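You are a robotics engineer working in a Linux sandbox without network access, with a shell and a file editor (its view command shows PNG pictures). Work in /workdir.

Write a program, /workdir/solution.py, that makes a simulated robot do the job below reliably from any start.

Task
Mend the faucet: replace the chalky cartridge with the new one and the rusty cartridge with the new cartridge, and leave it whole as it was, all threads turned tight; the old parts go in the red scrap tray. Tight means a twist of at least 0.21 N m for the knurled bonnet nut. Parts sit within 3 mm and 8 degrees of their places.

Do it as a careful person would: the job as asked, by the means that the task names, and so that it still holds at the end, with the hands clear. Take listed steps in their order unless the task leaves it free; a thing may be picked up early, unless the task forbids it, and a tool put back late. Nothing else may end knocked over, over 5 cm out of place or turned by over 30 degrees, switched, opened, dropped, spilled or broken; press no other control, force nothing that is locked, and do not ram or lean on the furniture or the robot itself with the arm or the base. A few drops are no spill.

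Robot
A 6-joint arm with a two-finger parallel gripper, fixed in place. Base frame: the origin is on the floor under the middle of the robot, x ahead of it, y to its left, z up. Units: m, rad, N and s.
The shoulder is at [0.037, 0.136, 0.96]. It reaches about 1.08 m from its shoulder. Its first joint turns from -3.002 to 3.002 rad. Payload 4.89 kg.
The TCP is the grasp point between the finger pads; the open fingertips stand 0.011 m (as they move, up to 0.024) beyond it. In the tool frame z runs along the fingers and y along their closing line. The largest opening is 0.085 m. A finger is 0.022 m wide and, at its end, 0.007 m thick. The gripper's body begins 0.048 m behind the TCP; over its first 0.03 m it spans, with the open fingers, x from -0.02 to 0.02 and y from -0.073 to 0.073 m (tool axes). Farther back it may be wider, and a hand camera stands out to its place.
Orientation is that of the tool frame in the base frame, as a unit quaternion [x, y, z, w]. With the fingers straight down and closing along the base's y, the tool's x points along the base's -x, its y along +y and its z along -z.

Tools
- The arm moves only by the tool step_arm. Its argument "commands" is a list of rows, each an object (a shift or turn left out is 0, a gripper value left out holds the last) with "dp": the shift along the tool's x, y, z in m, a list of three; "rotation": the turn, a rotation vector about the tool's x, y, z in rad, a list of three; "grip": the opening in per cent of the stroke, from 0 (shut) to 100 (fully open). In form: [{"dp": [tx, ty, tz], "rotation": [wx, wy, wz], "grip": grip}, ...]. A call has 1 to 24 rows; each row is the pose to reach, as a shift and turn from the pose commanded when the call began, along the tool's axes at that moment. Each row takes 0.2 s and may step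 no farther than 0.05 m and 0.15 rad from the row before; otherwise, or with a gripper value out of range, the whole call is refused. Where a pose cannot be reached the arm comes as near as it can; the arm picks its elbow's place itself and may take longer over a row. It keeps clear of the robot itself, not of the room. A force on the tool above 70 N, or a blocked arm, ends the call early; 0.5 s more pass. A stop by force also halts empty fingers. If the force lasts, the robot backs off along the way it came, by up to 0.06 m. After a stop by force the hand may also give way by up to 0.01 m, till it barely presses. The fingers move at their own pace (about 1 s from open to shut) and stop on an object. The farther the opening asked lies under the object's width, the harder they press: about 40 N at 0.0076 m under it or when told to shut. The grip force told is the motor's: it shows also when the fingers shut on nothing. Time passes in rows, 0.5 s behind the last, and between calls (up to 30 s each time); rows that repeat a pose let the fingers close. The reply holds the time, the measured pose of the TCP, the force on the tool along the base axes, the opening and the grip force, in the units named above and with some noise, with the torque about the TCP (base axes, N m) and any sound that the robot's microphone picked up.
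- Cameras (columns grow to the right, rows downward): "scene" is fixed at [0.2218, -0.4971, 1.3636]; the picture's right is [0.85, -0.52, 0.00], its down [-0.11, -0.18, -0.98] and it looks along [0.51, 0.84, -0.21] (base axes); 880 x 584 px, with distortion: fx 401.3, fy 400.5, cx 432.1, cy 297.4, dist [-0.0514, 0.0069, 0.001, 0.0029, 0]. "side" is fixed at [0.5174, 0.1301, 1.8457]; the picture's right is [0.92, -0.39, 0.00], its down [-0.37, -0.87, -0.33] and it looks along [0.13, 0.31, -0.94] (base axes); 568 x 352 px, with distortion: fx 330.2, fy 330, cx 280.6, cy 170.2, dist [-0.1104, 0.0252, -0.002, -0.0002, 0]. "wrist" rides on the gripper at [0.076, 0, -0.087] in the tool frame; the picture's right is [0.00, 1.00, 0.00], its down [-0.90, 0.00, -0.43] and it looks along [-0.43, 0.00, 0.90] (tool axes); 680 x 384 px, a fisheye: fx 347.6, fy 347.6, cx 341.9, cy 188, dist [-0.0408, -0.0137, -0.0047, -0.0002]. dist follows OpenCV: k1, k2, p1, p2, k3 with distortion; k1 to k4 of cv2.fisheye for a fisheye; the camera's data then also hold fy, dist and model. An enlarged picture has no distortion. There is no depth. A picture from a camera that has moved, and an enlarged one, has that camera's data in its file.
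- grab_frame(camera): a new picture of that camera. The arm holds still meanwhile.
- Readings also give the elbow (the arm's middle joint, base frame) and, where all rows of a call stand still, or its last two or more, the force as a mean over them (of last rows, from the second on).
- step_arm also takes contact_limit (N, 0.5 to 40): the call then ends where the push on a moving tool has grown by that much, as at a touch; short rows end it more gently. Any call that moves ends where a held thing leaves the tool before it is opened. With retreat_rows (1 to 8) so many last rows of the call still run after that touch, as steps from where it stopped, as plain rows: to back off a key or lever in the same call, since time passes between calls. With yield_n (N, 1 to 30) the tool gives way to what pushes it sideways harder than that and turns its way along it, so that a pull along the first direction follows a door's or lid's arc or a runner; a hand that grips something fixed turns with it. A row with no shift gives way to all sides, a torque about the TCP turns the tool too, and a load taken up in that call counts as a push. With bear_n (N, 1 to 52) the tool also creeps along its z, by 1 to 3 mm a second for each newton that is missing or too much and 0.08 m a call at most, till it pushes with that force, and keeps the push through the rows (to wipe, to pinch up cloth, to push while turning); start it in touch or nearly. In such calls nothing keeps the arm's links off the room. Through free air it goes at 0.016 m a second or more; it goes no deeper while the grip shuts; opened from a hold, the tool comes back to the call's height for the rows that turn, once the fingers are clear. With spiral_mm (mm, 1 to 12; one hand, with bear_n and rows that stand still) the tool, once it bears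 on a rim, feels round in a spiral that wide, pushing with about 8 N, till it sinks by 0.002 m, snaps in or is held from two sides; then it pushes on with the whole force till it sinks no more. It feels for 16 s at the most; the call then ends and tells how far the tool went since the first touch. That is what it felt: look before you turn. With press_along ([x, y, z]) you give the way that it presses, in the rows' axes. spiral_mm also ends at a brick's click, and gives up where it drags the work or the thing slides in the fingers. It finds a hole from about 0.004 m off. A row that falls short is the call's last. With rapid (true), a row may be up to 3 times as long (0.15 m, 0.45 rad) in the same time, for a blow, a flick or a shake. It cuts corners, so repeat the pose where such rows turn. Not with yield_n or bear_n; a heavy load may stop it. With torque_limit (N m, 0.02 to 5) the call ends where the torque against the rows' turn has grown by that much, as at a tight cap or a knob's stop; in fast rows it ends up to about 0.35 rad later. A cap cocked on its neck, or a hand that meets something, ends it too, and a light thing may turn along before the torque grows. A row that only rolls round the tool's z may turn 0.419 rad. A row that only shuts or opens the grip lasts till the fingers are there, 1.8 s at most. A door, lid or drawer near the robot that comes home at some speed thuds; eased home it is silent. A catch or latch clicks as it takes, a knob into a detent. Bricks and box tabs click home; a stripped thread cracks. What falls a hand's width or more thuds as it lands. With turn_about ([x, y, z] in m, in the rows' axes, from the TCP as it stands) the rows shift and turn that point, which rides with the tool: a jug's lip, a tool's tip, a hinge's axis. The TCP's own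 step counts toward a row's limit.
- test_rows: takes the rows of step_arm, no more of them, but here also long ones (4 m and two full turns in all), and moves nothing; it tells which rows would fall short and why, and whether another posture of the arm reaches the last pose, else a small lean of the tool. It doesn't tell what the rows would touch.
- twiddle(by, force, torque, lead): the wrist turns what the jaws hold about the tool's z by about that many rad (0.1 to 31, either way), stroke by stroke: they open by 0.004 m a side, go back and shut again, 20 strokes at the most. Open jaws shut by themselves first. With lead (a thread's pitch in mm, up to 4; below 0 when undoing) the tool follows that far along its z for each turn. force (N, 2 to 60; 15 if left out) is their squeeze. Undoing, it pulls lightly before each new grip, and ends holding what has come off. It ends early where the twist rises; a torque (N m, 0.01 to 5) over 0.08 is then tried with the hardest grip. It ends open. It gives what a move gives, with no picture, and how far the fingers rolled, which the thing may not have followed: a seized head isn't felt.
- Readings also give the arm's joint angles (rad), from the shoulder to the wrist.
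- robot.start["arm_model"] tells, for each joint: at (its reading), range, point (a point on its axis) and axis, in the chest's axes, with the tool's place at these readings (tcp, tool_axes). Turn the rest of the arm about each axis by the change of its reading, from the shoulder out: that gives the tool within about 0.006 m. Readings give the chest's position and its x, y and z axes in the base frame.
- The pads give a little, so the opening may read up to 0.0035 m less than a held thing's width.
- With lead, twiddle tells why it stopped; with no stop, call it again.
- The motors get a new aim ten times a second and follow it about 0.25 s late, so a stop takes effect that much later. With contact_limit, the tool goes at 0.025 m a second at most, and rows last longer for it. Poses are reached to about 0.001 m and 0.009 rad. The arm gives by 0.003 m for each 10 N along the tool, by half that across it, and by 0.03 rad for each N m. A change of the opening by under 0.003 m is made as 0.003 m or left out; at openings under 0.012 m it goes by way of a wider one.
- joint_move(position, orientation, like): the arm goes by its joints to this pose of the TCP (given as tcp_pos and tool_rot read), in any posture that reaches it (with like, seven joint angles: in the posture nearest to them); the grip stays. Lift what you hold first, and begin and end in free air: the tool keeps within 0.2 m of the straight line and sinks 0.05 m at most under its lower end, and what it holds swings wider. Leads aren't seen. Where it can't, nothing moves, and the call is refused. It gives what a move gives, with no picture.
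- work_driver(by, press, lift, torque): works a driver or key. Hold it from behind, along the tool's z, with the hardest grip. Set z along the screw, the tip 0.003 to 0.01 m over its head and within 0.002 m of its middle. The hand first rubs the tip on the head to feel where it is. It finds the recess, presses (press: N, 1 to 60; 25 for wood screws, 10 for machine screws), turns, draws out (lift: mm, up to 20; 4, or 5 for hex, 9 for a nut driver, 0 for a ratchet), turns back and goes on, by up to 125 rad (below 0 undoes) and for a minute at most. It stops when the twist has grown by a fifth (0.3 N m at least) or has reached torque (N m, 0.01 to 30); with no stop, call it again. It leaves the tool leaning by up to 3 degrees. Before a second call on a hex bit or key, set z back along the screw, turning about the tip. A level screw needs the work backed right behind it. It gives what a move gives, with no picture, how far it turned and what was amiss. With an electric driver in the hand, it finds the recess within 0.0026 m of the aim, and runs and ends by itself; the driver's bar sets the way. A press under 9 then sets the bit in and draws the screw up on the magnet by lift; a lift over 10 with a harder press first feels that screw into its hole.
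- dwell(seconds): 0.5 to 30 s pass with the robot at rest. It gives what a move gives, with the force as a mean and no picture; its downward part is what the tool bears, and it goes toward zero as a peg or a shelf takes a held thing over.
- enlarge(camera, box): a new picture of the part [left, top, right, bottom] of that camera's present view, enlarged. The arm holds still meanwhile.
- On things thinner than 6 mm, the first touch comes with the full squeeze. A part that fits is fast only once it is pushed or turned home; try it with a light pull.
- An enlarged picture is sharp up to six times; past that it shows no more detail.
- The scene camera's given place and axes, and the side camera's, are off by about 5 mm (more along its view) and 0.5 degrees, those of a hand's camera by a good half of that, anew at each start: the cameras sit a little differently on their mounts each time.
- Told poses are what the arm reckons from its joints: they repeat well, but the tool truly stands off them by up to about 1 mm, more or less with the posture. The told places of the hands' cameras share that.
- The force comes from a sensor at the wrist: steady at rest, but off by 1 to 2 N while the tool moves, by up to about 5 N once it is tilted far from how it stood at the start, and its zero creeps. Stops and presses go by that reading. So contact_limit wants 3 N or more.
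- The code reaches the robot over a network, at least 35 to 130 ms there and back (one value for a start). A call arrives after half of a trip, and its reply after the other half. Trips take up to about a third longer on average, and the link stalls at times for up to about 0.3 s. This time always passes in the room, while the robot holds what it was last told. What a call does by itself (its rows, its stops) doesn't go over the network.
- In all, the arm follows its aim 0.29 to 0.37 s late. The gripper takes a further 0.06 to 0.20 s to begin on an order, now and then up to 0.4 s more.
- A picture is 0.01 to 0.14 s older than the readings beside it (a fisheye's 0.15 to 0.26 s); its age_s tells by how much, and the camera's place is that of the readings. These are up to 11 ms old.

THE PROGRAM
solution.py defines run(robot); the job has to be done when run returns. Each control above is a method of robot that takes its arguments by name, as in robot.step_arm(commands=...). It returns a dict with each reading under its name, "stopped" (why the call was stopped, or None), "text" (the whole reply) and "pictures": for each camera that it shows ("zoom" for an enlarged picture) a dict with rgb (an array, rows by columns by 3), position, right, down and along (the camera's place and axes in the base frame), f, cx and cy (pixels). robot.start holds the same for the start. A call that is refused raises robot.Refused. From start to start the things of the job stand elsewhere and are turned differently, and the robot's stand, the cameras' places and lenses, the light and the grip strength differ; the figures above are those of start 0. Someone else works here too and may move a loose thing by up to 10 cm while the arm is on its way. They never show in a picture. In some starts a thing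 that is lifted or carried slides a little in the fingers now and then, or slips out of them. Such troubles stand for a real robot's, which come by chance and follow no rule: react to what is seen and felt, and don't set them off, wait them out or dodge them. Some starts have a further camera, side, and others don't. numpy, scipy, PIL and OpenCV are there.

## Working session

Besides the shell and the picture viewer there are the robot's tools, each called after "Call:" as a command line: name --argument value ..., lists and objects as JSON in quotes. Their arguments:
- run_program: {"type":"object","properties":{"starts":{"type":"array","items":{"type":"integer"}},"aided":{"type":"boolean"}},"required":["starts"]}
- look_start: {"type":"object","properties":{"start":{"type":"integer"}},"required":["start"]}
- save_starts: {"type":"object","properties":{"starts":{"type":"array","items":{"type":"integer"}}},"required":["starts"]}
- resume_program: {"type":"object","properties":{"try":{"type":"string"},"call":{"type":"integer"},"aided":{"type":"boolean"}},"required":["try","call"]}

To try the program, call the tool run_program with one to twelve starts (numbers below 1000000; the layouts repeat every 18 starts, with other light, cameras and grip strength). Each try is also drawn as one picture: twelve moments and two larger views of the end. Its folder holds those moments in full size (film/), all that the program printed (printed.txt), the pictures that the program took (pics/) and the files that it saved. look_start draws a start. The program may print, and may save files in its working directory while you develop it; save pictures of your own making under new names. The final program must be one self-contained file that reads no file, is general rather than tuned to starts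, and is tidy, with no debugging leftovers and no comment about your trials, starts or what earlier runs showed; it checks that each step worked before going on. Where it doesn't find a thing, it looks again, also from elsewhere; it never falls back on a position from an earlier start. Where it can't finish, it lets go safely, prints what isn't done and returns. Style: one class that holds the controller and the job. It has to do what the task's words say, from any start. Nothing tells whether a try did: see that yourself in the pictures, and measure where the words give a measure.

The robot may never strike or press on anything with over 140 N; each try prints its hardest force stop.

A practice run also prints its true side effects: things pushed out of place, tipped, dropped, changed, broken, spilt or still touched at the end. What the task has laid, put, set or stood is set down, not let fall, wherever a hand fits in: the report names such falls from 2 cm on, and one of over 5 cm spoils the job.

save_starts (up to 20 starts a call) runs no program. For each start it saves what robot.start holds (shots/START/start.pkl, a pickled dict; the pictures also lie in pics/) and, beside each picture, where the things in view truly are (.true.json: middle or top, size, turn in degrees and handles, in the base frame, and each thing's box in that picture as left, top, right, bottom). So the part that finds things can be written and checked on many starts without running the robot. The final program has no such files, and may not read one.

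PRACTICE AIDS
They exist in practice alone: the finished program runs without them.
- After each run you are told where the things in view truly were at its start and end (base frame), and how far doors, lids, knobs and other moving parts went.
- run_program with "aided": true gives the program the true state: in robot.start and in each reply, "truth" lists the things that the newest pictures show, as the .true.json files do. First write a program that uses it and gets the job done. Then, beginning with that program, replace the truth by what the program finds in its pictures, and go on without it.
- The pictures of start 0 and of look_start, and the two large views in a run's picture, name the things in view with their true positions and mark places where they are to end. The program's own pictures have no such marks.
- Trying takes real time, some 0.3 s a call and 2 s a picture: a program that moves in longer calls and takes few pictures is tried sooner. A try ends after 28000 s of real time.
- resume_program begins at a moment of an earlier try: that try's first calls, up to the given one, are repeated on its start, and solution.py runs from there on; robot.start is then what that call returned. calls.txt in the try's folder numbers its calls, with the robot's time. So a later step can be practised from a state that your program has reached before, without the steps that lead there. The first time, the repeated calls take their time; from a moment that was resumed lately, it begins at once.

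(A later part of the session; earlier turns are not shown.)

Call:
run_program --starts '[1,2,10,11,3,5,6,8,12,13,15,16]' --aided true

```text
start 1: the program ran to its end; ended at 1756 s after 840 calls; force stops 0; side effects: none; picture: runs/025_start1/film.png
truly, at the start (base frame, m): demonstration faucet middle [0.645, 0.348, 0.849], turned -47.0 degrees; new cartridge middle [0.394, 0.665, 0.772], turned 48.0 degrees; new cartridge middle [0.449, 0.571, 0.804], turned -147.0 degrees; hot handle middle [0.575, 0.422, 0.86], turned -47.0 degrees; cold handle middle [0.715, 0.274, 0.86], turned -47.0 degrees; scrap top [0.865, 0.172, 0.764], turned -52.0 degrees; plywood cartridge holder middle [0.492, 0.585, 0.772], turned -41.0 degrees
truly, at the end (base frame, m): demonstration faucet middle [0.648, 0.355, 0.849], turned -50.0 degrees; new cartridge middle [0.714, 0.277, 0.856], turned -19.0 degrees; new cartridge middle [0.582, 0.433, 0.856], turned 165.0 degrees; hot handle middle [0.583, 0.433, 0.86], turned -50.0 degrees; knurled bonnet nut middle [0.714, 0.277, 0.853], turned 108.0 degrees; cold handle middle [0.735, 0.428, 0.782], turned -142.0 degrees; chalky cartridge middle [0.845, 0.18, 0.796], turned -77.0 degrees; rusty cartridge middle [0.877, 0.128, 0.796], turned -62.0 degrees; scrap top [0.865, 0.172, 0.764], turned -52.0 degrees; outlet tailpiece middle [0.754, 0.578, 0.791], turned -159.0 degrees; outlet union nut middle [0.747, 0.596, 0.791], turned 21.0 degrees; clear check valve middle [0.725, 0.653, 0.791], turned 21.0 degrees; blue parts tray middle [0.947, 0.347, 0.77], turned -43.0 degrees; red desk sign middle [0.972, 0.578, 0.807], turned -61.0 degrees; inlet union nut middle [0.702, 0.71, 0.791], turned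 -159.0 degrees; desk sign back leaf middle [0.99, 0.588, 0.807], turned to 0.0 degrees (shut -20.0, open 0.0)
truly, parts that move: desk sign back leaf turns from -20 (shut) to 0 (open) degrees: 0 at the start, 0 to 0 on the way, 0 at the end; kit box left lid wing turns from 90 (shut) to 0 (open) degrees: 0 at the start, 0 to 0 on the way, 0 at the end; white ball valve handle turns from 90 (shut) to 0 (open) degrees: 0 at the start, 0 to 0 on the way, 0 at the end
[209] INJECTED drop hot nut [0.578 0.423 0.931]
[346] INJECTED drop cold handle [0.781 0.404 0.874]
[510] INJECTED drop cold nut [0.773 0.292 0.888]
[638] put on the cold handle: the fingers met something
[649] put on the cold handle: no ground under the cold handle where it was expected
[692] put on the cold handle: the cold handle slipped out
[735] put on the cold handle: no ground under the cold handle where it was expected
[769] put on the cold handle: the cold handle slipped out
[799] put on the cold handle: the fingers met something
[810] put on the cold handle: the arm was stopped (stopped in row 11: the held thing left the tool; the commanded pose is now the measured one)
[811] While backing off: the cold handle slipped out
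[837] put on the cold handle: missed the cold handle
[840] Not done: put on the cold handle; make sure that the chalky cartridge is in the tray; make sure that the rusty cartridge is in the tray

start 2: the program ran to its end; ended at 1460 s after 762 calls; force stops 0; side effects: none; picture: runs/025_start2/film.png
truly, at the start (base frame, m): demonstration faucet middle [0.334, 0.672, 0.849], turned -42.0 degrees; new cartridge middle [0.055, 0.888, 0.772], turned -21.0 degrees; new cartridge middle [0.153, 0.913, 0.804], turned 80.0 degrees; hot handle middle [0.258, 0.741, 0.86], turned -42.0 degrees; cold handle middle [0.409, 0.604, 0.86], turned -42.0 degrees; scrap top [0.529, 0.464, 0.764], turned -48.0 degrees
truly, at the end (base frame, m): demonstration faucet middle [0.333, 0.672, 0.849], turned -42.0 degrees; new cartridge middle [0.409, 0.604, 0.856], turned -86.0 degrees; new cartridge middle [0.258, 0.741, 0.856], turned 50.0 degrees; hot handle middle [0.258, 0.741, 0.86], turned -41.0 degrees; cold handle middle [0.409, 0.604, 0.86], turned -42.0 degrees; chalky cartridge middle [0.522, 0.458, 0.776], turned -132.0 degrees; rusty cartridge middle [0.477, 0.477, 0.796], turned -58.0 degrees; scrap top [0.529, 0.464, 0.764], turned -48.0 degrees
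truly, parts that move: desk sign back leaf turns from -20 (shut) to 0 (open) degrees: 0 at the start, 0 to 0 on the way, 0 at the end; kit box left lid wing turns from 90 (shut) to 0 (open) degrees: 0 at the start, 0 to 0 on the way, 0 at the end; kit box left back ear turns from 90 (shut) to 0 (open) degrees: -0 at the start, -0 to -0 on the way, -0 at the end; kit box left side turns from 90 (shut) to 0 (open) degrees: -0 at the start, -0 to -0 on the way, -0 at the end; kit box left front ear turns from 90 (shut) to 0 (open) degrees: -0 at the start, -0 to -0 on the way, -0 at the end
[161] INJECTED drop chalky cartridge [0.438 0.722 0.89 ]
[256] put on and tighten the hot nut: the hot nut slipped out
[436] INJECTED drop cold handle [0.448 0.691 0.92 ]
[762] The faucet is mended.

start 10: the program ran to its end; ended at 1682 s after 836 calls; force stops 0; side effects: none; picture: runs/025_start10/film.png
truly, at the start (base frame, m): demonstration faucet middle [0.423, 0.596, 0.849], turned -41.0 degrees; new cartridge middle [0.187, 0.919, 0.772], turned 42.0 degrees; new cartridge middle [0.205, 0.777, 0.792], turned -35.0 degrees; hot handle middle [0.347, 0.663, 0.86], turned -41.0 degrees; cold handle middle [0.5, 0.529, 0.86], turned -41.0 degrees; scrap top [0.663, 0.396, 0.764], turned -17.0 degrees
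truly, at the end (base frame, m): demonstration faucet middle [0.423, 0.596, 0.849], turned -41.0 degrees; new cartridge middle [0.5, 0.529, 0.856], turned 42.0 degrees; new cartridge middle [0.346, 0.664, 0.856], turned -80.0 degrees; hot handle middle [0.346, 0.663, 0.86], turned -41.0 degrees; cold handle middle [0.5, 0.529, 0.86], turned -41.0 degrees; chalky cartridge middle [0.636, 0.388, 0.776], turned -50.0 degrees; rusty cartridge middle [0.695, 0.369, 0.796], turned -56.0 degrees; scrap top [0.663, 0.395, 0.764], turned -16.0 degrees
truly, parts that move: desk sign back leaf turns from -20 (shut) to 0 (open) degrees: 0 at the start, 0 to 0 on the way, 0 at the end; kit box lid flap turns from 90 (shut) to 0 (open) degrees: -0 at the start, -0 to -0 on the way, -0 at the end; white ball valve handle turns from 90 (shut) to 0 (open) degrees: 0 at the start, 0 to 0 on the way, 0 at the end
[143] INJECTED drop hot nut [0.311 0.645 0.928]
[180] INJECTED drop chalky cartridge [0.616 0.469 0.89 ]
[208] put the chalky cartridge in the scrap tray: the fingers met something
[401] INJECTED drop hot handle [0.377 0.798 0.89 ]
[675] INJECTED drop cold nut [0.551 0.557 0.922]
[836] The faucet is mended.

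start 11: the program ran to its end; ended at 1365 s after 720 calls; force stops 0; side effects: none; picture: runs/025_start11/film.png
truly, at the start (base frame, m): demonstration faucet middle [0.332, 0.592, 0.849], turned -37.0 degrees; new cartridge middle [0.119, 0.856, 0.804], turned 75.0 degrees; new cartridge middle [0.221, 0.8, 0.804], turned -10.0 degrees; hot handle middle [0.25, 0.652, 0.86], turned -37.0 degrees; cold handle middle [0.414, 0.531, 0.86], turned -37.0 degrees; scrap top [0.556, 0.393, 0.764], turned -23.0 degrees
truly, at the end (base frame, m): demonstration faucet middle [0.332, 0.592, 0.849], turned -37.0 degrees; new cartridge middle [0.414, 0.531, 0.856], turned 45.0 degrees; new cartridge middle [0.25, 0.653, 0.856], turned -28.0 degrees; hot handle middle [0.25, 0.652, 0.86], turned -36.0 degrees; cold handle middle [0.414, 0.531, 0.86], turned -37.0 degrees; chalky cartridge middle [0.529, 0.39, 0.776], turned -43.0 degrees; rusty cartridge middle [0.584, 0.364, 0.796], turned -51.0 degrees; scrap top [0.556, 0.393, 0.764], turned -23.0 degrees
truly, parts that move: desk sign back leaf turns from -20 (shut) to 0 (open) degrees: 0 at the start, 0 to 0 on the way, 0 at the end; white ball valve handle turns from 90 (shut) to 0 (open) degrees: 0 at the start, 0 to 0 on the way, 0 at the end
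[80] INJECTED drop hot handle [0.372 0.743 0.887]
[175] INJECTED drop chalky cartridge [0.432 0.647 0.89 ]
[266] INJECTED drop hot nut [0.232 0.646 0.929]
[407] INJECTED drop cold handle [0.472 0.675 0.885]
[553] INJECTED drop cold nut [0.464 0.548 0.924]
[720] The faucet is mended.

start 3: the program ran to its end; ended at 1724 s after 837 calls; force stops 0; side effects: none; picture: runs/025_start3/film.png
truly, at the start (base frame, m): demonstration faucet middle [0.274, 0.626, 0.849], turned -45.0 degrees; new cartridge middle [0.114, 0.771, 0.804], turned -63.0 degrees; new cartridge middle [0.035, 0.78, 0.804], turned -169.0 degrees; hot handle middle [0.202, 0.698, 0.86], turned -45.0 degrees; cold handle middle [0.347, 0.555, 0.86], turned -45.0 degrees; scrap top [0.495, 0.398, 0.764], turned -50.0 degrees; red scrap tray middle [0.495, 0.398, 0.772], turned -50.0 degrees; grey tailpiece middle [0.742, 0.403, 0.82], turned 135.0 degrees; grey union nut middle [0.742, 0.403, 0.801], turned -45.0 degrees; grey pipe union middle [0.742, 0.403, 0.782], turned -45.0 degrees; blue parts tray middle [0.559, 0.594, 0.77], turned -43.0 degrees
truly, at the end (base frame, m): demonstration faucet middle [0.274, 0.626, 0.849], turned -45.0 degrees; new cartridge middle [0.202, 0.697, 0.856], turned -49.0 degrees; new cartridge middle [0.347, 0.554, 0.856], turned -139.0 degrees; hot handle middle [0.202, 0.697, 0.86], turned -44.0 degrees; cold handle middle [0.347, 0.554, 0.86], turned -45.0 degrees; chalky cartridge middle [0.507, 0.363, 0.796], turned -90.0 degrees; rusty cartridge middle [0.475, 0.407, 0.796], turned -60.0 degrees; scrap top [0.495, 0.398, 0.764], turned -50.0 degrees
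truly, parts that move: desk sign back leaf turns from -20 (shut) to 0 (open) degrees: 0 at the start, 0 to 0 on the way, 0 at the end; white ball valve handle turns from 90 (shut) to 0 (open) degrees: 0 at the start, 0 to 0 on the way, 0 at the end; valve flap turns from 0 (shut) to 50 (open) degrees: -0 at the start, -0 to -0 on the way, -0 at the end
[139] INJECTED drop hot nut [0.212 0.733 0.927]
[375] INJECTED drop hot handle [0.223 0.749 0.959]
[520] INJECTED drop cold nut [0.392 0.573 0.927]
[577] INJECTED drop new cartridge [0.093 0.778 0.889]
[746] INJECTED drop cold handle [0.348 0.554 0.96 ]
[837] The faucet is mended.

start 5: the program ran to its end; ended at 1689 s after 837 calls; force stops 0; side effects: none; picture: runs/025_start5/film.png
truly, at the start (base frame, m): demonstration faucet middle [0.663, 0.341, 0.849], turned -27.0 degrees; new cartridge middle [0.575, 0.544, 0.772], turned 126.0 degrees; new cartridge middle [0.483, 0.681, 0.772], turned 24.0 degrees; hot handle middle [0.572, 0.387, 0.86], turned -27.0 degrees; cold handle middle [0.754, 0.295, 0.86], turned -27.0 degrees; scrap top [0.857, 0.12, 0.764], turned -39.0 degrees; plywood cartridge holder middle [0.453, 0.571, 0.772], turned -56.0 degrees
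truly, at the end (base frame, m): demonstration faucet middle [0.664, 0.341, 0.849], turned -27.0 degrees; new cartridge middle [0.755, 0.294, 0.856], turned 13.0 degrees; new cartridge middle [0.573, 0.386, 0.856], turned -72.0 degrees; hot handle middle [0.573, 0.387, 0.86], turned -27.0 degrees; cold handle middle [0.755, 0.294, 0.86], turned -27.0 degrees; chalky cartridge middle [0.831, 0.121, 0.796], turned -61.0 degrees; rusty cartridge middle [0.883, 0.081, 0.796], turned -52.0 degrees; scrap top [0.857, 0.12, 0.764], turned -39.0 degrees
truly, parts that move: desk sign back leaf turns from -20 (shut) to 0 (open) degrees: 0 at the start, 0 to 0 on the way, 0 at the end; white ball valve handle turns from 90 (shut) to 0 (open) degrees: 0 at the start, 0 to 0 on the way, 0 at the end
[87] INJECTED drop hot handle [0.634 0.465 0.913]
[180] INJECTED drop chalky cartridge [0.764 0.361 0.942]
[237] INJECTED drop new cartridge [0.545 0.672 0.865]
[554] INJECTED drop cold nut [0.771 0.304 0.926]
[627] fit the new cold cartridge: the new cartridge slipped out
[837] The faucet is mended.

start 6: the program ran to its end; ended at 1628 s after 816 calls; force stops 0; side effects: none; picture: runs/025_start6/film.png
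truly, at the start (base frame, m): demonstration faucet middle [0.349, 0.678, 0.849], turned -43.0 degrees; new cartridge middle [0.206, 0.949, 0.772], turned -33.0 degrees; new cartridge middle [0.176, 0.809, 0.804], turned -114.0 degrees; hot handle middle [0.274, 0.747, 0.86], turned -43.0 degrees; cold handle middle [0.424, 0.609, 0.86], turned -43.0 degrees; scrap top [0.547, 0.438, 0.764], turned -57.0 degrees; red scrap tray middle [0.547, 0.438, 0.772], turned -57.0 degrees; grey tailpiece middle [0.813, 0.474, 0.82], turned 135.0 degrees
truly, at the end (base frame, m): demonstration faucet middle [0.349, 0.678, 0.849], turned -43.0 degrees; new cartridge middle [0.424, 0.608, 0.856], turned 132.0 degrees; new cartridge middle [0.274, 0.747, 0.856], turned -115.0 degrees; hot handle middle [0.274, 0.747, 0.86], turned -44.0 degrees; cold handle middle [0.423, 0.608, 0.86], turned -44.0 degrees; chalky cartridge middle [0.557, 0.401, 0.796], turned -73.0 degrees; rusty cartridge middle [0.521, 0.45, 0.796], turned -58.0 degrees; scrap top [0.547, 0.438, 0.764], turned -57.0 degrees; red scrap tray middle [0.547, 0.438, 0.772], turned -57.0 degrees; grey tailpiece middle [0.813, 0.474, 0.82], turned 135.0 degrees; blue parts tray middle [0.632, 0.663, 0.77], turned -42.0 degrees; grey union nut middle [0.813, 0.474, 0.801], turned -45.0 degrees; grey pipe union middle [0.813, 0.474, 0.782], turned -45.0 degrees
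truly, parts that move: desk sign back leaf turns from -20 (shut) to 0 (open) degrees: 0 at the start, 0 to 0 on the way, 0 at the end; kit box left back ear turns from 90 (shut) to 0 (open) degrees: -0 at the start, -0 to -0 on the way, -0 at the end; kit box left lid wing turns from 90 (shut) to 0 (open) degrees: 0 at the start, 0 to 0 on the way, 0 at the end; kit box left side turns from 90 (shut) to 0 (open) degrees: -0 at the start, -0 to -0 on the way, -0 at the end; kit box left front ear turns from 90 (shut) to 0 (open) degrees: -0 at the start, -0 to -0 on the way, -0 at the end; white ball valve handle turns from 90 (shut) to 0 (open) degrees: 0 at the start, 0 to 0 on the way, 0 at the end
[92] INJECTED drop hot handle [0.34  0.769 0.948]
[186] INJECTED drop hot nut [0.237 0.71  0.913]
[421] INJECTED drop cold handle [0.485 0.766 0.876]
[597] INJECTED drop cold nut [0.47  0.646 0.888]
[740] put on the cold handle: no ground under the cold handle where it was expected
[816] The faucet is mended.

start 8: the program ran to its end; ended at 1516 s after 796 calls; force stops 0; side effects: none; picture: runs/025_start8/film.png
truly, at the start (base frame, m): demonstration faucet middle [0.657, 0.375, 0.849], turned -47.0 degrees; new cartridge middle [0.469, 0.575, 0.804], turned 20.0 degrees; new cartridge middle [0.399, 0.505, 0.772], turned 157.0 degrees; hot handle middle [0.587, 0.449, 0.86], turned -47.0 degrees; cold handle middle [0.727, 0.3, 0.86], turned -47.0 degrees; scrap top [0.897, 0.142, 0.764], turned -73.0 degrees
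truly, at the end (base frame, m): demonstration faucet middle [0.657, 0.374, 0.849], turned -47.0 degrees; new cartridge middle [0.588, 0.449, 0.856], turned -26.0 degrees; new cartridge middle [0.727, 0.299, 0.856], turned 105.0 degrees; hot handle middle [0.587, 0.449, 0.86], turned -48.0 degrees; cold handle middle [0.727, 0.3, 0.86], turned -47.0 degrees; chalky cartridge middle [0.881, 0.159, 0.796], turned -77.0 degrees; rusty cartridge middle [0.892, 0.073, 0.776], turned 82.0 degrees; scrap top [0.897, 0.138, 0.764], turned -72.0 degrees
truly, parts that move: desk sign back leaf turns from -20 (shut) to 0 (open) degrees: 0 at the start, 0 to 0 on the way, 0 at the end
[79] INJECTED drop hot handle [0.603 0.586 0.892]
[152] INJECTED drop hot nut [0.538 0.438 0.901]
[447] INJECTED drop cold nut [0.786 0.326 0.917]
[481] INJECTED drop rusty cartridge [0.814 0.211 0.891]
[546] INJECTED drop new cartridge [0.701 0.478 0.901]
[728] INJECTED drop cold handle [0.76  0.344 0.956]
[796] The faucet is mended.

start 12: the program ran to its end; ended at 1934 s after 950 calls; force stops 0; side effects: none; picture: runs/025_start12/film.png
truly, at the start (base frame, m): demonstration faucet middle [0.404, 0.553, 0.849], turned -49.0 degrees; new cartridge middle [0.284, 0.818, 0.804], turned -83.0 degrees; new cartridge middle [0.231, 0.761, 0.804], turned -9.0 degrees; hot handle middle [0.337, 0.63, 0.86], turned -49.0 degrees; cold handle middle [0.471, 0.476, 0.86], turned -49.0 degrees; scrap top [0.634, 0.317, 0.764], turned -50.0 degrees; plywood cartridge holder middle [0.264, 0.786, 0.772], turned -34.0 degrees
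truly, at the end (base frame, m): demonstration faucet middle [0.402, 0.553, 0.849], turned -49.0 degrees; new cartridge middle [0.335, 0.63, 0.856], turned -4.0 degrees; new cartridge middle [0.469, 0.476, 0.856], turned -19.0 degrees; hot handle middle [0.335, 0.63, 0.86], turned -48.0 degrees; cold handle middle [0.469, 0.476, 0.86], turned -49.0 degrees; chalky cartridge middle [0.607, 0.329, 0.796], turned -80.0 degrees; rusty cartridge middle [0.646, 0.279, 0.776], turned -121.0 degrees; scrap top [0.635, 0.317, 0.764], turned -50.0 degrees
truly, parts that move: desk sign back leaf turns from -20 (shut) to 0 (open) degrees: 0 at the start, 0 to 0 on the way, 0 at the end; white ball valve handle turns from 90 (shut) to 0 (open) degrees: 0 at the start, 0 to 0 on the way, 0 at the end
[78] INJECTED drop hot handle [0.491 0.689 0.872]
[152] INJECTED drop hot nut [0.313 0.611 0.927]
[215] INJECTED drop new cartridge [0.336 0.63  0.927]
[310] put on and tighten the hot nut: no ground under the hot nut where it was expected
[499] INJECTED drop cold handle [0.506 0.481 0.961]
[626] INJECTED drop rusty cartridge [0.619 0.323 0.901]
[715] INJECTED drop cold nut [0.469 0.476 0.929]
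[950] The faucet is mended.

start 13: the program ran to its end; ended at 1551 s after 787 calls; force stops 0; side effects: none; picture: runs/025_start13/film.png
truly, at the start (base frame, m): demonstration faucet middle [0.453, 0.587, 0.849], turned -50.0 degrees; new cartridge middle [0.255, 0.784, 0.804], turned 61.0 degrees; new cartridge middle [0.225, 0.73, 0.804], turned -41.0 degrees; hot handle middle [0.388, 0.665, 0.86], turned -50.0 degrees; cold handle middle [0.518, 0.508, 0.86], turned -50.0 degrees; scrap top [0.652, 0.32, 0.764], turned -43.0 degrees
truly, at the end (base frame, m): demonstration faucet middle [0.453, 0.586, 0.849], turned -50.0 degrees; new cartridge middle [0.519, 0.508, 0.856], turned 76.0 degrees; new cartridge middle [0.388, 0.665, 0.856], turned -71.0 degrees; hot handle middle [0.388, 0.665, 0.86], turned -49.0 degrees; cold handle middle [0.519, 0.508, 0.86], turned -50.0 degrees; chalky cartridge middle [0.626, 0.327, 0.776], turned -63.0 degrees; rusty cartridge middle [0.67, 0.283, 0.776], turned 75.0 degrees; scrap top [0.652, 0.32, 0.764], turned -43.0 degrees
truly, parts that move: desk sign back leaf turns from -20 (shut) to 0 (open) degrees: 0 at the start, 0 to 0 on the way, 0 at the end
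[77] INJECTED drop hot handle [0.412 0.812 0.887]
[152] INJECTED drop hot nut [0.401 0.674 0.93 ]
[187] INJECTED drop chalky cartridge [0.569 0.617 0.89 ]
[459] INJECTED drop cold handle [0.598 0.666 0.867]
[537] INJECTED drop cold nut [0.556 0.513 0.929]
[569] INJECTED drop rusty cartridge [0.619 0.383 0.891]
[787] The faucet is mended.

start 15: the program ran to its end; ended at 299 s after 240 calls; force stops 0; side effects: none; picture: runs/025_start15/film.png
truly, at the start (base frame, m): demonstration faucet middle [0.383, 0.676, 0.849], turned -49.0 degrees; new cartridge middle [0.176, 0.908, 0.804], turned 47.0 degrees; new cartridge middle [0.127, 0.905, 0.804], turned 135.0 degrees; hot handle middle [0.316, 0.753, 0.86], turned -49.0 degrees; cold handle middle [0.45, 0.599, 0.86], turned -49.0 degrees; scrap top [0.563, 0.44, 0.764], turned -36.0 degrees; red scrap tray middle [0.563, 0.44, 0.772], turned -36.0 degrees; blue parts tray middle [0.629, 0.665, 0.77], turned -43.0 degrees
truly, at the end (base frame, m): demonstration faucet middle [0.383, 0.676, 0.849], turned -49.0 degrees; new cartridge middle [0.176, 0.908, 0.804], turned 47.0 degrees; new cartridge middle [0.127, 0.905, 0.804], turned 135.0 degrees; hot handle middle [0.316, 0.753, 0.86], turned -49.0 degrees; cold handle middle [0.45, 0.599, 0.86], turned -49.0 degrees; scrap top [0.563, 0.44, 0.764], turned -36.0 degrees
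[30] find the faucet: no faucet in view
[240] Not done: find the faucet; find the new cartridges; take off the hot handle; take off the hot nut; put the chalky cartridge in the scrap tray; fit the new hot cartridge; put on and tighten the hot nut; put on the hot handle; take off the cold handle; take off the cold nut; put the rusty cartridge in the scrap tray; fit the new cold cartridge; put on and tighten the cold nut; put on the cold handle; make sure that the chalky cartridge is in the tray; make sure that the rusty cartridge is in the tray

start 16: the program ran to its end; ended at 2365 s after 1121 calls; force stops 0; side effects: none; picture: runs/025_start16/film.png
truly, at the start (base frame, m): demonstration faucet middle [0.331, 0.534, 0.849], turned -58.0 degrees; new cartridge middle [0.124, 0.873, 0.772], turned 160.0 degrees; new cartridge middle [0.117, 0.719, 0.804], turned 159.0 degrees; hot handle middle [0.277, 0.62, 0.86], turned -58.0 degrees; cold handle middle [0.384, 0.447, 0.86], turned -58.0 degrees; scrap top [0.563, 0.32, 0.764], turned -47.0 degrees; plywood cartridge holder middle [0.137, 0.755, 0.772], turned -38.0 degrees
truly, at the end (base frame, m): demonstration faucet middle [0.329, 0.532, 0.849], turned -58.0 degrees; new cartridge middle [0.383, 0.446, 0.856], turned 89.0 degrees; new cartridge middle [0.274, 0.619, 0.856], turned 144.0 degrees; hot handle middle [0.274, 0.619, 0.86], turned -60.0 degrees; cold handle middle [0.383, 0.446, 0.86], turned -62.0 degrees; chalky cartridge middle [0.539, 0.329, 0.776], turned -106.0 degrees; rusty cartridge middle [0.578, 0.276, 0.776], turned -94.0 degrees; scrap top [0.564, 0.319, 0.764], turned -47.0 degrees; red scrap tray middle [0.564, 0.319, 0.772], turned -47.0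 degrees; grey tailpiece middle [0.814, 0.333, 0.82], turned 135.0 degrees; grey union nut middle [0.814, 0.333, 0.801], turned -45.0 degrees; grey pipe union middle [0.814, 0.333, 0.782], turned -45.0 degrees; blue parts tray middle [0.635, 0.523, 0.77], turned -45.0 degrees; spare tailpiece o-ring middle [0.873, 0.258, 0.791], turned -45.0 degrees; spare tailpiece middle [0.873, 0.258, 0.776], turned -45.0 degrees
truly, parts that move: desk sign back leaf turns from -20 (shut) to 0 (open) degrees: 0 at the start, 0 to 0 on the way, 0 at the end; white ball valve handle turns from 90 (shut) to 0 (open) degrees: 0 at the start, 0 to 0 on the way, 0 at the end
[140] INJECTED drop hot nut [0.21  0.622 0.912]
[173] INJECTED drop chalky cartridge [0.332 0.616 0.916]
[185] put the chalky cartridge in the scrap tray: missed the chalky cartridge
[364] INJECTED drop hot handle [0.442 0.654 0.871]
[547] INJECTED drop cold nut [0.399 0.447 0.928]
[597] INJECTED drop rusty cartridge [0.51  0.353 0.89 ]
[667] INJECTED drop new cartridge [0.248 0.883 0.846]
[713] fit the new cold cartridge: no ground under the new cartridge where it was expected
[781] put on and tighten the cold nut: the cold nut slipped out
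[809] put on and tighten the cold nut: the cold nut slipped out
[956] put on the cold handle: the cold handle slipped out
[985] put on the cold handle: the cold handle slipped out
[1029] INJECTED drop cold handle [0.402 0.497 0.96 ]
[1121] The faucet is mended.
```

```bash
cd /workdir; ls; ls dev; wc -l dev/main.py
```

```text
dev
pics
runs
shots
solution.py
start0
base.py
collect.py
core.py
d2.py
dims.py
drop.py
e10.py
e11.py
e12.py
e4.py
e5.py
e6.py
e7.py
e8.py
e9.py
ed.py
inj.py
lim.py
lv.py
main.py
main_v1.py
main_v2.py
main_v3.py
main_v4.py
mc.py
mk.sh
mont.py
mounts.pkl
mv.py
off.py
p.py
pv.py
replay.py
t1.py
t2.py
t3.py
t4.py
t5.py
tail.py
tv.sh
vis.py
1515 dev/main.py
```

```bash
cd /workdir; sed -n 1,420p dev/main.py
```

```text
"""Change both cartridges of a two-handle faucet, guided by the hand camera and the wrist force."""

from types import SimpleNamespace as Record

import cv2
import numpy as np
from scipy import ndimage
from scipy.interpolate import interp1d
from scipy.spatial.transform import Rotation, Slerp

UP = np.array([0.0, 0.0, 1.0])
SPACE, PLANE, FIXED = np.eye(3), np.eye(3)[:2], np.zeros((0, 3))

# A part is a stack of drums (low, high, radius, surface), measured from its foot along its axis.
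# Each of its "grips" tells how near to the foot the fingertips may come and how wide it is there; the first
# is the one for fitting it, with the hand leaning by "lean" at most. "bite" is how far the fingertips pass
# the point gripped, "lying" the slope of the axis of a part on its side, "waist" the middle of its colour.
PAINT, PLAIN, HOLE = 1, 0, -1
HANDLE = dict(
    height=0.071, radius=0.0215, waist=0.0246, lying=0.0,
    grips=[(0.036, 0.0435), (0.003, 0.043)], lean=0.15, bite=0.012,
    shape=[(0, 0.0202, 0.0215, PLAIN), (0.0202, 0.0291, 0.0215, PAINT), (0.0291, 0.063, 0.0215, PLAIN),
           (0.063, 0.0695, 0.018, PLAIN), (0.0695, 0.0711, 0.0134, PAINT)])
NUT = dict(
    height=0.0163, radius=0.0165, waist=0.008, lying=0.0,
    grips=[(0.003, 0.033)], lean=0.3, bite=0.005,
    shape=[(0, 0.0148, 0.0164, PAINT), (0.0148, 0.0163, 0.0158, PAINT),
           (0, 0.0113, 0.0134, HOLE), (0.0113, 0.0163, 0.0077, HOLE)])
NEW_CARTRIDGE = dict(
    height=0.064, radius=0.0114, waist=0.024, lying=0.08,
    grips=[(0.0345, 0.0137), (0.004, 0.0186), (-0.004, 0.0186), (0.048, 0.0082)], lean=0.55, bite=0.005,
    shape=[(0, 0.0031, 0.0085, PLAIN), (0.0031, 0.0205, 0.0093, PAINT), (0.0205, 0.0224, 0.0094, PLAIN),
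           (0.0224, 0.0292, 0.0093, PAINT), (0.0292, 0.032, 0.0114, PAINT), (0.032, 0.046, 0.0067, PAINT),
           (0.046, 0.064, 0.0041, PLAIN)])
OLD_CARTRIDGE = dict(
    NEW_CARTRIDGE,
    shape=[(0, 0.0031, 0.0085, PLAIN), (0.0031, 0.0292, 0.0093, PAINT), (0.0292, 0.032, 0.0114, PAINT),
           (0.032, 0.046, 0.0067, PAINT), (0.046, 0.064, 0.0041, PAINT)])
VALVE = dict(
    height=0.029, radius=0.013, lying=0.0,
    shape=[(0.0025, 0.0275, 0.0129, PAINT), (0.0275, 0.029, 0.0122, PAINT), (0.029, 0.02905, 0.0103, PLAIN)])

# The faucet; heights count from the seat, where the feet of cartridge and handle rest.
VALVE_SPACING = 0.204
DECK_HALF_SIZE, OVERHANG = (0.16, 0.075), 0.009
DECK, UNDERSIDE, TABLE, SPOUT = -0.0045, -0.0205, -0.0645, 0.116
SPOUT_SETBACK, SPOUT_LENGTH, SPOUT_RADIUS, ROSE_RADIUS = 0.03, 0.085, 0.012, 0.025
TRAY_FLOOR = TABLE + 0.004
NUT_TIGHT, NUT_LOOSE, NUT_WIDTH = 0.0203, 0.0265, 0.033
LEAD = 0.0015 / (2 * np.pi)
TIGHT_ENOUGH, TIGHT_AIM = 0.25, 0.31

REACH, STROKE = 0.81, 2.75
STIFFNESS = 3000.0
WIDE, PLAY, LEAST_PLAY = 0.085, 0.016, 0.007
HOVER = 0.06
CELL = 0.002
CLUTTER_HEIGHT = 0.06
GOOD_FIT = 0.5
TRAY_RED = 0.3
ROUNDS, TROUBLES = 20, 8


class FaucetJob:
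    """The job, with the arm's controller and the measuring that it needs.

    A pose of the hand is a place and a rotation matrix ("tool"); a pose of a part is a foot and an axis.
    Whatever goes wrong raises RuntimeError, and the step in hand is then begun again with a fresh look.
    """

    def __init__(self, robot):
        self.robot = robot
        self.read(robot.start)
        self.aim = self.tcp, self.tool
        self.rests = 1
        self.shoulder = np.array(robot.start["chest position"]) + [0.06, 0.0, 0.0]
        self.mount = np.zeros(6)
        self.cast = np.ones(3)
        self.lens = self.make_view(robot.start["pictures"]["wrist"])
        self.valves, self.parts, self.spares = [], [], []
        self.held = None
        self.seat = self.grid = self.smooth = self.tray = None

    # ------------------------------------------------------------------ the job

    def run(self):
        steps = [("find the faucet", self.find_faucet, ()), ("find the new cartridges", self.find_spares, ())]
        sides = list(enumerate((("hot", "chalky"), ("cold", "rusty"))))
        for index, (side, worn) in sides:
            steps += [(goal, step, (index,)) for goal, step in (
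                (f"take off the {side} handle", self.take_off_handle),
                (f"take off the {side} nut", self.take_off_nut),
                (f"put the {worn} cartridge in the scrap tray", self.scrap_cartridge),
                (f"fit the new {side} cartridge", self.fit_cartridge),
                (f"put on and tighten the {side} nut", self.fit_nut),
                (f"put on the {side} handle", self.fit_handle))]
        steps += [(f"make sure that the {worn} cartridge is in the tray", self.scrap_cartridge, (index,))
                  for index, (_, worn) in sides]
        while steps and self.carry_out(*steps[0]):
            steps.pop(0)
        self.recover(rise=0.15)
        print("Not done: " + "; ".join(goal for goal, _, _ in steps) if steps else "The faucet is mended.")

    def carry_out(self, goal, step, indices):
        """Repeat a step, which looks and then acts, until its look shows that the goal is met."""
        troubles = 0
        for _ in range(ROUNDS):
            try:
                if step(*(self.valves[index] for index in indices)):
                    return True
            except (RuntimeError, self.robot.Refused) as trouble:
                print(f"Trouble while trying to {goal}: {trouble}")
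                self.recover()
                troubles += 1
                if troubles == TROUBLES:
                    break
        return False

    def recover(self, rise=0.05):
        """Set down what is still held, open the hand and draw it back."""
        for action in (self.drop_off, lambda: self.let_go(rise)):
            try:
                action()
            except (RuntimeError, self.robot.Refused) as trouble:
                print(f"While backing off: {trouble}")

    def find_faucet(self):
        handles = self.find_handles()
        self.seat = np.mean([handle.foot[2] for handle in handles])
        for handle, side, worn, strength in zip(handles, ("hot", "cold"), ("chalky", "rusty"), (0.09, 0.15)):
            valve = self.make_part(VALVE, f"{side} valve", "brass", 0.3, handle.foot)
            valve.handle, valve.new = handle, None
            valve.nut = self.make_part(NUT, f"{side} nut", "brass", 0.3, handle.foot + NUT_TIGHT * UP)
            valve.old = self.make_part(OLD_CARTRIDGE, f"{worn} cartridge", "brass", strength, handle.foot)
            handle.valve = valve.nut.valve = valve.old.valve = valve
            valve.mapped = valve.opened = valve.sighted = valve.tight = valve.snapped = valve.scrapped = False
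            valve.turned = 0.0
            self.valves.append(valve)
            self.parts += [valve, handle, valve.nut, valve.old]
        for handle in handles:
            handle.word = self.lettering(handle)
        steps = np.arange(-0.6, 0.6, CELL)
        self.grid = np.stack(np.meshgrid(steps, steps, 0.0, indexing="ij"), -1)[:, :, 0] + self.frame()[0]
        self.smooth = np.zeros(self.grid.shape[:2], bool)
        return True

    def find_spares(self):
        while len(self.spares) < 2:
            middle, along, _ = self.frame()
            spare = self.make_part(NEW_CARTRIDGE, "new cartridge", "blue", 0.15, middle - 0.25 * along)
            self.search(spare)
            self.spares.append(spare)
            self.parts.append(spare)
        self.spares.sort(key=lambda spare: -spare.axis[2])
        return True

    def take_off_handle(self, valve):
        handle = valve.handle
        if not valve.mapped:
            self.map_table(valve)
        if not valve.opened:
            self.check_faucet(valve)
        grasp = self.locate(handle)
        if self.span(self.middle(handle) - valve.foot) > 0.09 or self.top(handle) < self.seat + 0.02:
            return True
        self.pick(handle, grasp)
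        valve.opened = True
        self.lift(limit=40)
        self.park(levels=[TABLE])
        return False

    def check_faucet(self, valve):
        """Put a valve on its handle's axis; if the whole faucet has been moved, find it anew."""
        self.hover(valve.handle, self.plan_grasp(valve.handle))
        if self.track(valve.handle) and self.rides(valve.handle, valve):
            return self.centre(valve, valve.handle)
        valve.handle.foot, valve.mapped = valve.foot, False
        for either, handle in zip(self.valves, self.find_handles()):
            self.centre(either, handle)
        raise RuntimeError("the faucet has been moved")

    def take_off_nut(self, valve):
        nut = valve.nut
        grasp = self.locate(nut)
        if self.span(self.middle(nut) - valve.foot) > 0.02:
            return True
        if self.rides(nut, valve):
            self.unscrew(valve)
        else:
            self.pick(nut, grasp)
        self.lift()
        self.park()
        return False

    def scrap_cartridge(self, valve):
        old = valve.old
        if valve.scrapped and self.in_tray(old):
            return True
        self.find_tray()
        if self.rides(old, valve) and not (old.lost or old.tried):
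            grasp = self.plan_grasp(old)
        else:
            grasp = self.locate(old)
            if (valve.scrapped or len(old.tried) > 2) and self.in_tray(old):
                return True
        self.pick(old, grasp)
        valve.scrapped = False
        self.lift(limit=40)
        self.put_in_tray()
        valve.scrapped = True
        return False

    def fit_cartridge(self, valve):
        valve.new = spare = valve.new or self.spares.pop(0)
        spare.valve = valve
        if self.rides(spare, valve) and self.sight_valve(valve, spare):
            return True
        if not (valve.sighted or self.rides(spare, valve) or self.sight_valve(valve, valve)):
            raise RuntimeError(f"cannot make out the {valve.name}")
        if self.fetch(spare, self.locate(spare, fitting=True)):
            valve.sighted = False
            self.set_on(valve, 0.0, entry=VALVE["height"], force=10)
        return False

    def fit_nut(self, valve):
        nut = valve.nut
        grasp = self.locate(nut, fitting=True)
        if not self.rides(nut, valve):
            if self.fetch(nut, grasp):
                self.set_on(valve, NUT_LOOSE, entry=NEW_CARTRIDGE["height"], force=3)
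        elif valve.tight:
            return True
        else:
            self.tighten(valve)
        return False

    def fit_handle(self, valve):
        handle = valve.handle
        self.locate(handle, fitting=True)
        handle.twist = self.cap_turn(handle) if self.upright(handle) else 0.0
        if self.rides(handle, valve) and abs(handle.twist) < 0.11 and handle.foot[2] < self.seat + 0.009:
            if valve.snapped:
                return True
            self.press_home(valve)
            return False
        valve.snapped = False
        grasp = self.plan_grasp(handle, fitting=True)
        if self.fetch(handle, grasp):
            tool = self.spin(-handle.twist * UP) @ self.align(valve.foot, UP, grasp.tool)[1]
            self.set_on(valve, 0.0, entry=NEW_CARTRIDGE["height"], force=8, tool=tool)
        return False

    def fetch(self, part, grasp):
        """Take up a part for fitting; one that lies badly is only put down better, and the answer is False."""
        self.pick(part, grasp)
        self.lift(limit=40)
        if grasp.useful and self.upright(part):
            return True
        if grasp.useful:
            self.park(self.next_axis(part, self.tool))
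        else:
            self.park()
        return False

    # ------------------------------------------------------------------ threads and push fits

    def unscrew(self, valve):
        """Turn the nut back stroke by stroke until it follows a light pull, and keep it in the hand."""
        nut = valve.nut
        self.reach_nut(valve)
        for stroke in range(10):
            free, _ = self.regrip(STROKE if stroke else 0.0)
            self.screw(-STROKE - self.roll(*self.aim))
            nut.foot = nut.foot + (self.aim[0] - self.grasp_place(nut, self.aim[1], *nut.grips[0]))[2] * UP
            if self.yields_to_pull(free, 0.0025):
                nut.foot = nut.foot + 0.0025 * UP
                valve.turned = 0.0
                return self.take(nut)
        raise RuntimeError("the nut does not come off")

    def tighten(self, valve):
        """Run the nut down with a grip that slips at the seat, then draw it up to the torque."""
        nut = valve.nut
        nut.foot = valve.foot + max(NUT_LOOSE - valve.turned * LEAD, NUT_TIGHT) * UP
        self.reach_nut(valve)
        light = NUT_WIDTH - 0.002
        self.regrip(0.0, light)
        self.regrip(-np.pi / 2, light)
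        free, slack = self.regrip(-STROKE, light)
        while abs(self.torque[2] - slack) < 0.12:
            if valve.turned > 45:
                valve.turned, nut.lost = 0.0, True
                raise RuntimeError("the nut does not take its thread")
            if self.roll(*self.aim) > STROKE - 0.2:
                free, slack = self.regrip(-STROKE, light)
            self.press(free, 4.0, tolerance=2.0)
            angle = min(1.4, STROKE - self.roll(*self.aim))
            self.screw(angle)
            valve.turned += angle
        if valve.turned * LEAD < 0.4 * (NUT_LOOSE - NUT_TIGHT):
            self.release()
            self.unscrew(valve)
            raise RuntimeError("the nut went on askew")
        _, slack = self.regrip(-1.0)
        twist = 0.0
        for _ in range(40):
            self.screw(0.04)
            twist = max(twist, abs(self.torque[2] - slack))
            if twist > TIGHT_AIM:
                break
        self.release()
        if twist < TIGHT_ENOUGH:
            raise RuntimeError("the nut is not tight")
        nut.foot = valve.foot + NUT_TIGHT * UP
        valve.tight = True

    def reach_nut(self, valve):
        """Bring the open fingers round the nut, on the valve's own axis."""
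        nut = valve.nut
        nut.foot, nut.axis = np.append(valve.foot[:2], nut.foot[2]), UP
        self.approach(self.plain_grasp(nut))

    def screw(self, angle):
        """Roll the hand about its own axis and follow the thread's lead."""
        place, tool = self.aim
        if self.push(place - angle * LEAD * UP, self.spin(-angle * UP) @ tool, turn=0.14):
            raise RuntimeError("turning the nut was stopped")

    def regrip(self, roll, width=0.0):
        """Take the nut anew at this roll of the wrist; tell the force and twist of the free hand."""
        place = np.append(self.aim[0][:2], self.tcp[2])
        self.push(place, self.aim[1])
        self.grip(NUT_WIDTH + 0.014)
        tool = self.aim[1] @ self.spin((roll - self.roll(*self.aim)) * UP)
        self.move(place, tool, turn=0.4, shift=False)
        zero = self.force[2], self.torque[2]
        self.grip(width)
        if abs(self.width - NUT_WIDTH) > 0.004:
            raise RuntimeError("the nut is not between the fingers")
        return zero

    def yields_to_pull(self, free, distance):
        """Whether the gripped thing follows a short pull; if not, the hand goes back."""
        place, tool = self.aim
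        self.push(self.tcp + distance * UP, tool, step=0.001)
        if free - self.force[2] < 0.35 * STIFFNESS * distance:
            return True
        self.push(place, tool)
        return False

    def press_home(self, valve):
        """Press the cap with the shut fingertips, then try the handle with a light pull."""
        handle = valve.handle
        tool = self.facing(self.bearing(valve.foot))
        cap = self.top(handle) + self.tip_reach(0.0)
        place = np.append(valve.foot[:2], cap + 0.006)
        self.move(place + 0.01 * UP, tool)
        self.grip(0.0)
        self.move(place, tool)
        self.send([self.aim] * 12, bear_n=40)
        self.aim, self.rests = (self.tcp, self.tool), 0
        self.move(place + 0.02 * UP, tool)
        handle.foot, handle.axis = valve.foot.copy(), UP
        self.pick(handle, self.plain_grasp(handle))
        valve.snapped = not self.yields_to_pull(self.force[2], 0.0018)
        self.release()

    # ------------------------------------------------------------------ taking and placing

    def pick(self, part, grasp):
        part.tried.append(grasp)
        self.approach(grasp)
        self.grip(0.0)
        if abs(self.width - grasp.width) > 0.004:
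            raise RuntimeError(f"missed the {part.name}")
        part.tried.clear()
        self.take(part)

    def take(self, part):
        """Note that the part is in the hand, and how; the pads centre it, and square its side to themselves."""
        middle, axis = (self.middle(part) - self.tcp) @ self.tool * [1, 0, 1], part.axis @ self.tool
        axis = axis if abs(axis[1]) > 0.7 else self.unit(axis * [1, 0, 1])
        self.held, part.hold = part, (middle - axis * part.height / 2, axis)

    def approach(self, grasp):
        """Go along the open fingers to a grasp, ready to stop at a touch."""
        self.grip(grasp.opening)
        self.travel(grasp.place - 0.03 * grasp.tool[:, 2], grasp.tool)
        if self.push(grasp.place, grasp.tool, step=0.005, contact_limit=6):
            raise RuntimeError("the fingers met something")
        self.settle(grasp.place, grasp.tool)

    def lift(self, limit=12):
        """Raise the held part until it is clear of what is under it; from under a roof it goes aside first."""
        part, (place, tool) = self.held, self.aim
        load, relief = self.load() @ tool.T, self.relief(part)
        roof = self.seat + (SPOUT if self.middle(part)[2] > self.seat + DECK else DECK)
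        zones = self.zones(np.where(relief > roof - 0.001, relief, 0.0))
        starts = place + np.vstack([far * self.flat(np.arange(16) * np.pi / 8) for far in np.arange(0, 0.05, 0.003)])
        points = np.hstack([starts[:, None] + load, self.hand_points(starts, tool[None], self.width)])
        start, stopped = place, None
        if self.gap(points[0], zones[3]) < 0:
            start = starts[np.argmax(self.gap(points, zones[1]) > 0)]
            stopped = self.push(start + 0.006 * UP, tool, step=0.003, contact_limit=6)
        rise = 0.008 - min(self.gap(start + load, relief), 0.0)
        stopped = stopped or self.push(start + rise * UP, tool, step=0.003, contact_limit=limit)
        self.check_held()
        if stopped:
            self.push(np.append(self.aim[0][:2], place[2]), tool, step=0.003, contact_limit=6)
            self.held = None
            raise RuntimeError(f"the {part.name} is stuck")

    def release(self, rise=0.045):
        """Open the fingers and draw them up from what they have put down, or else back the way they came."""
        held, self.held = self.held, None
        if held or self.squeezing:
            self.grip(self.width + (PLAY if held else LEAST_PLAY))
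        place, tool = self.aim
        if place[2] < self.lens.tcp[2]:
            self.move(self.within_reach(place + rise * (UP if held else -tool[:, 2]), tool[:, 2]), tool)
```

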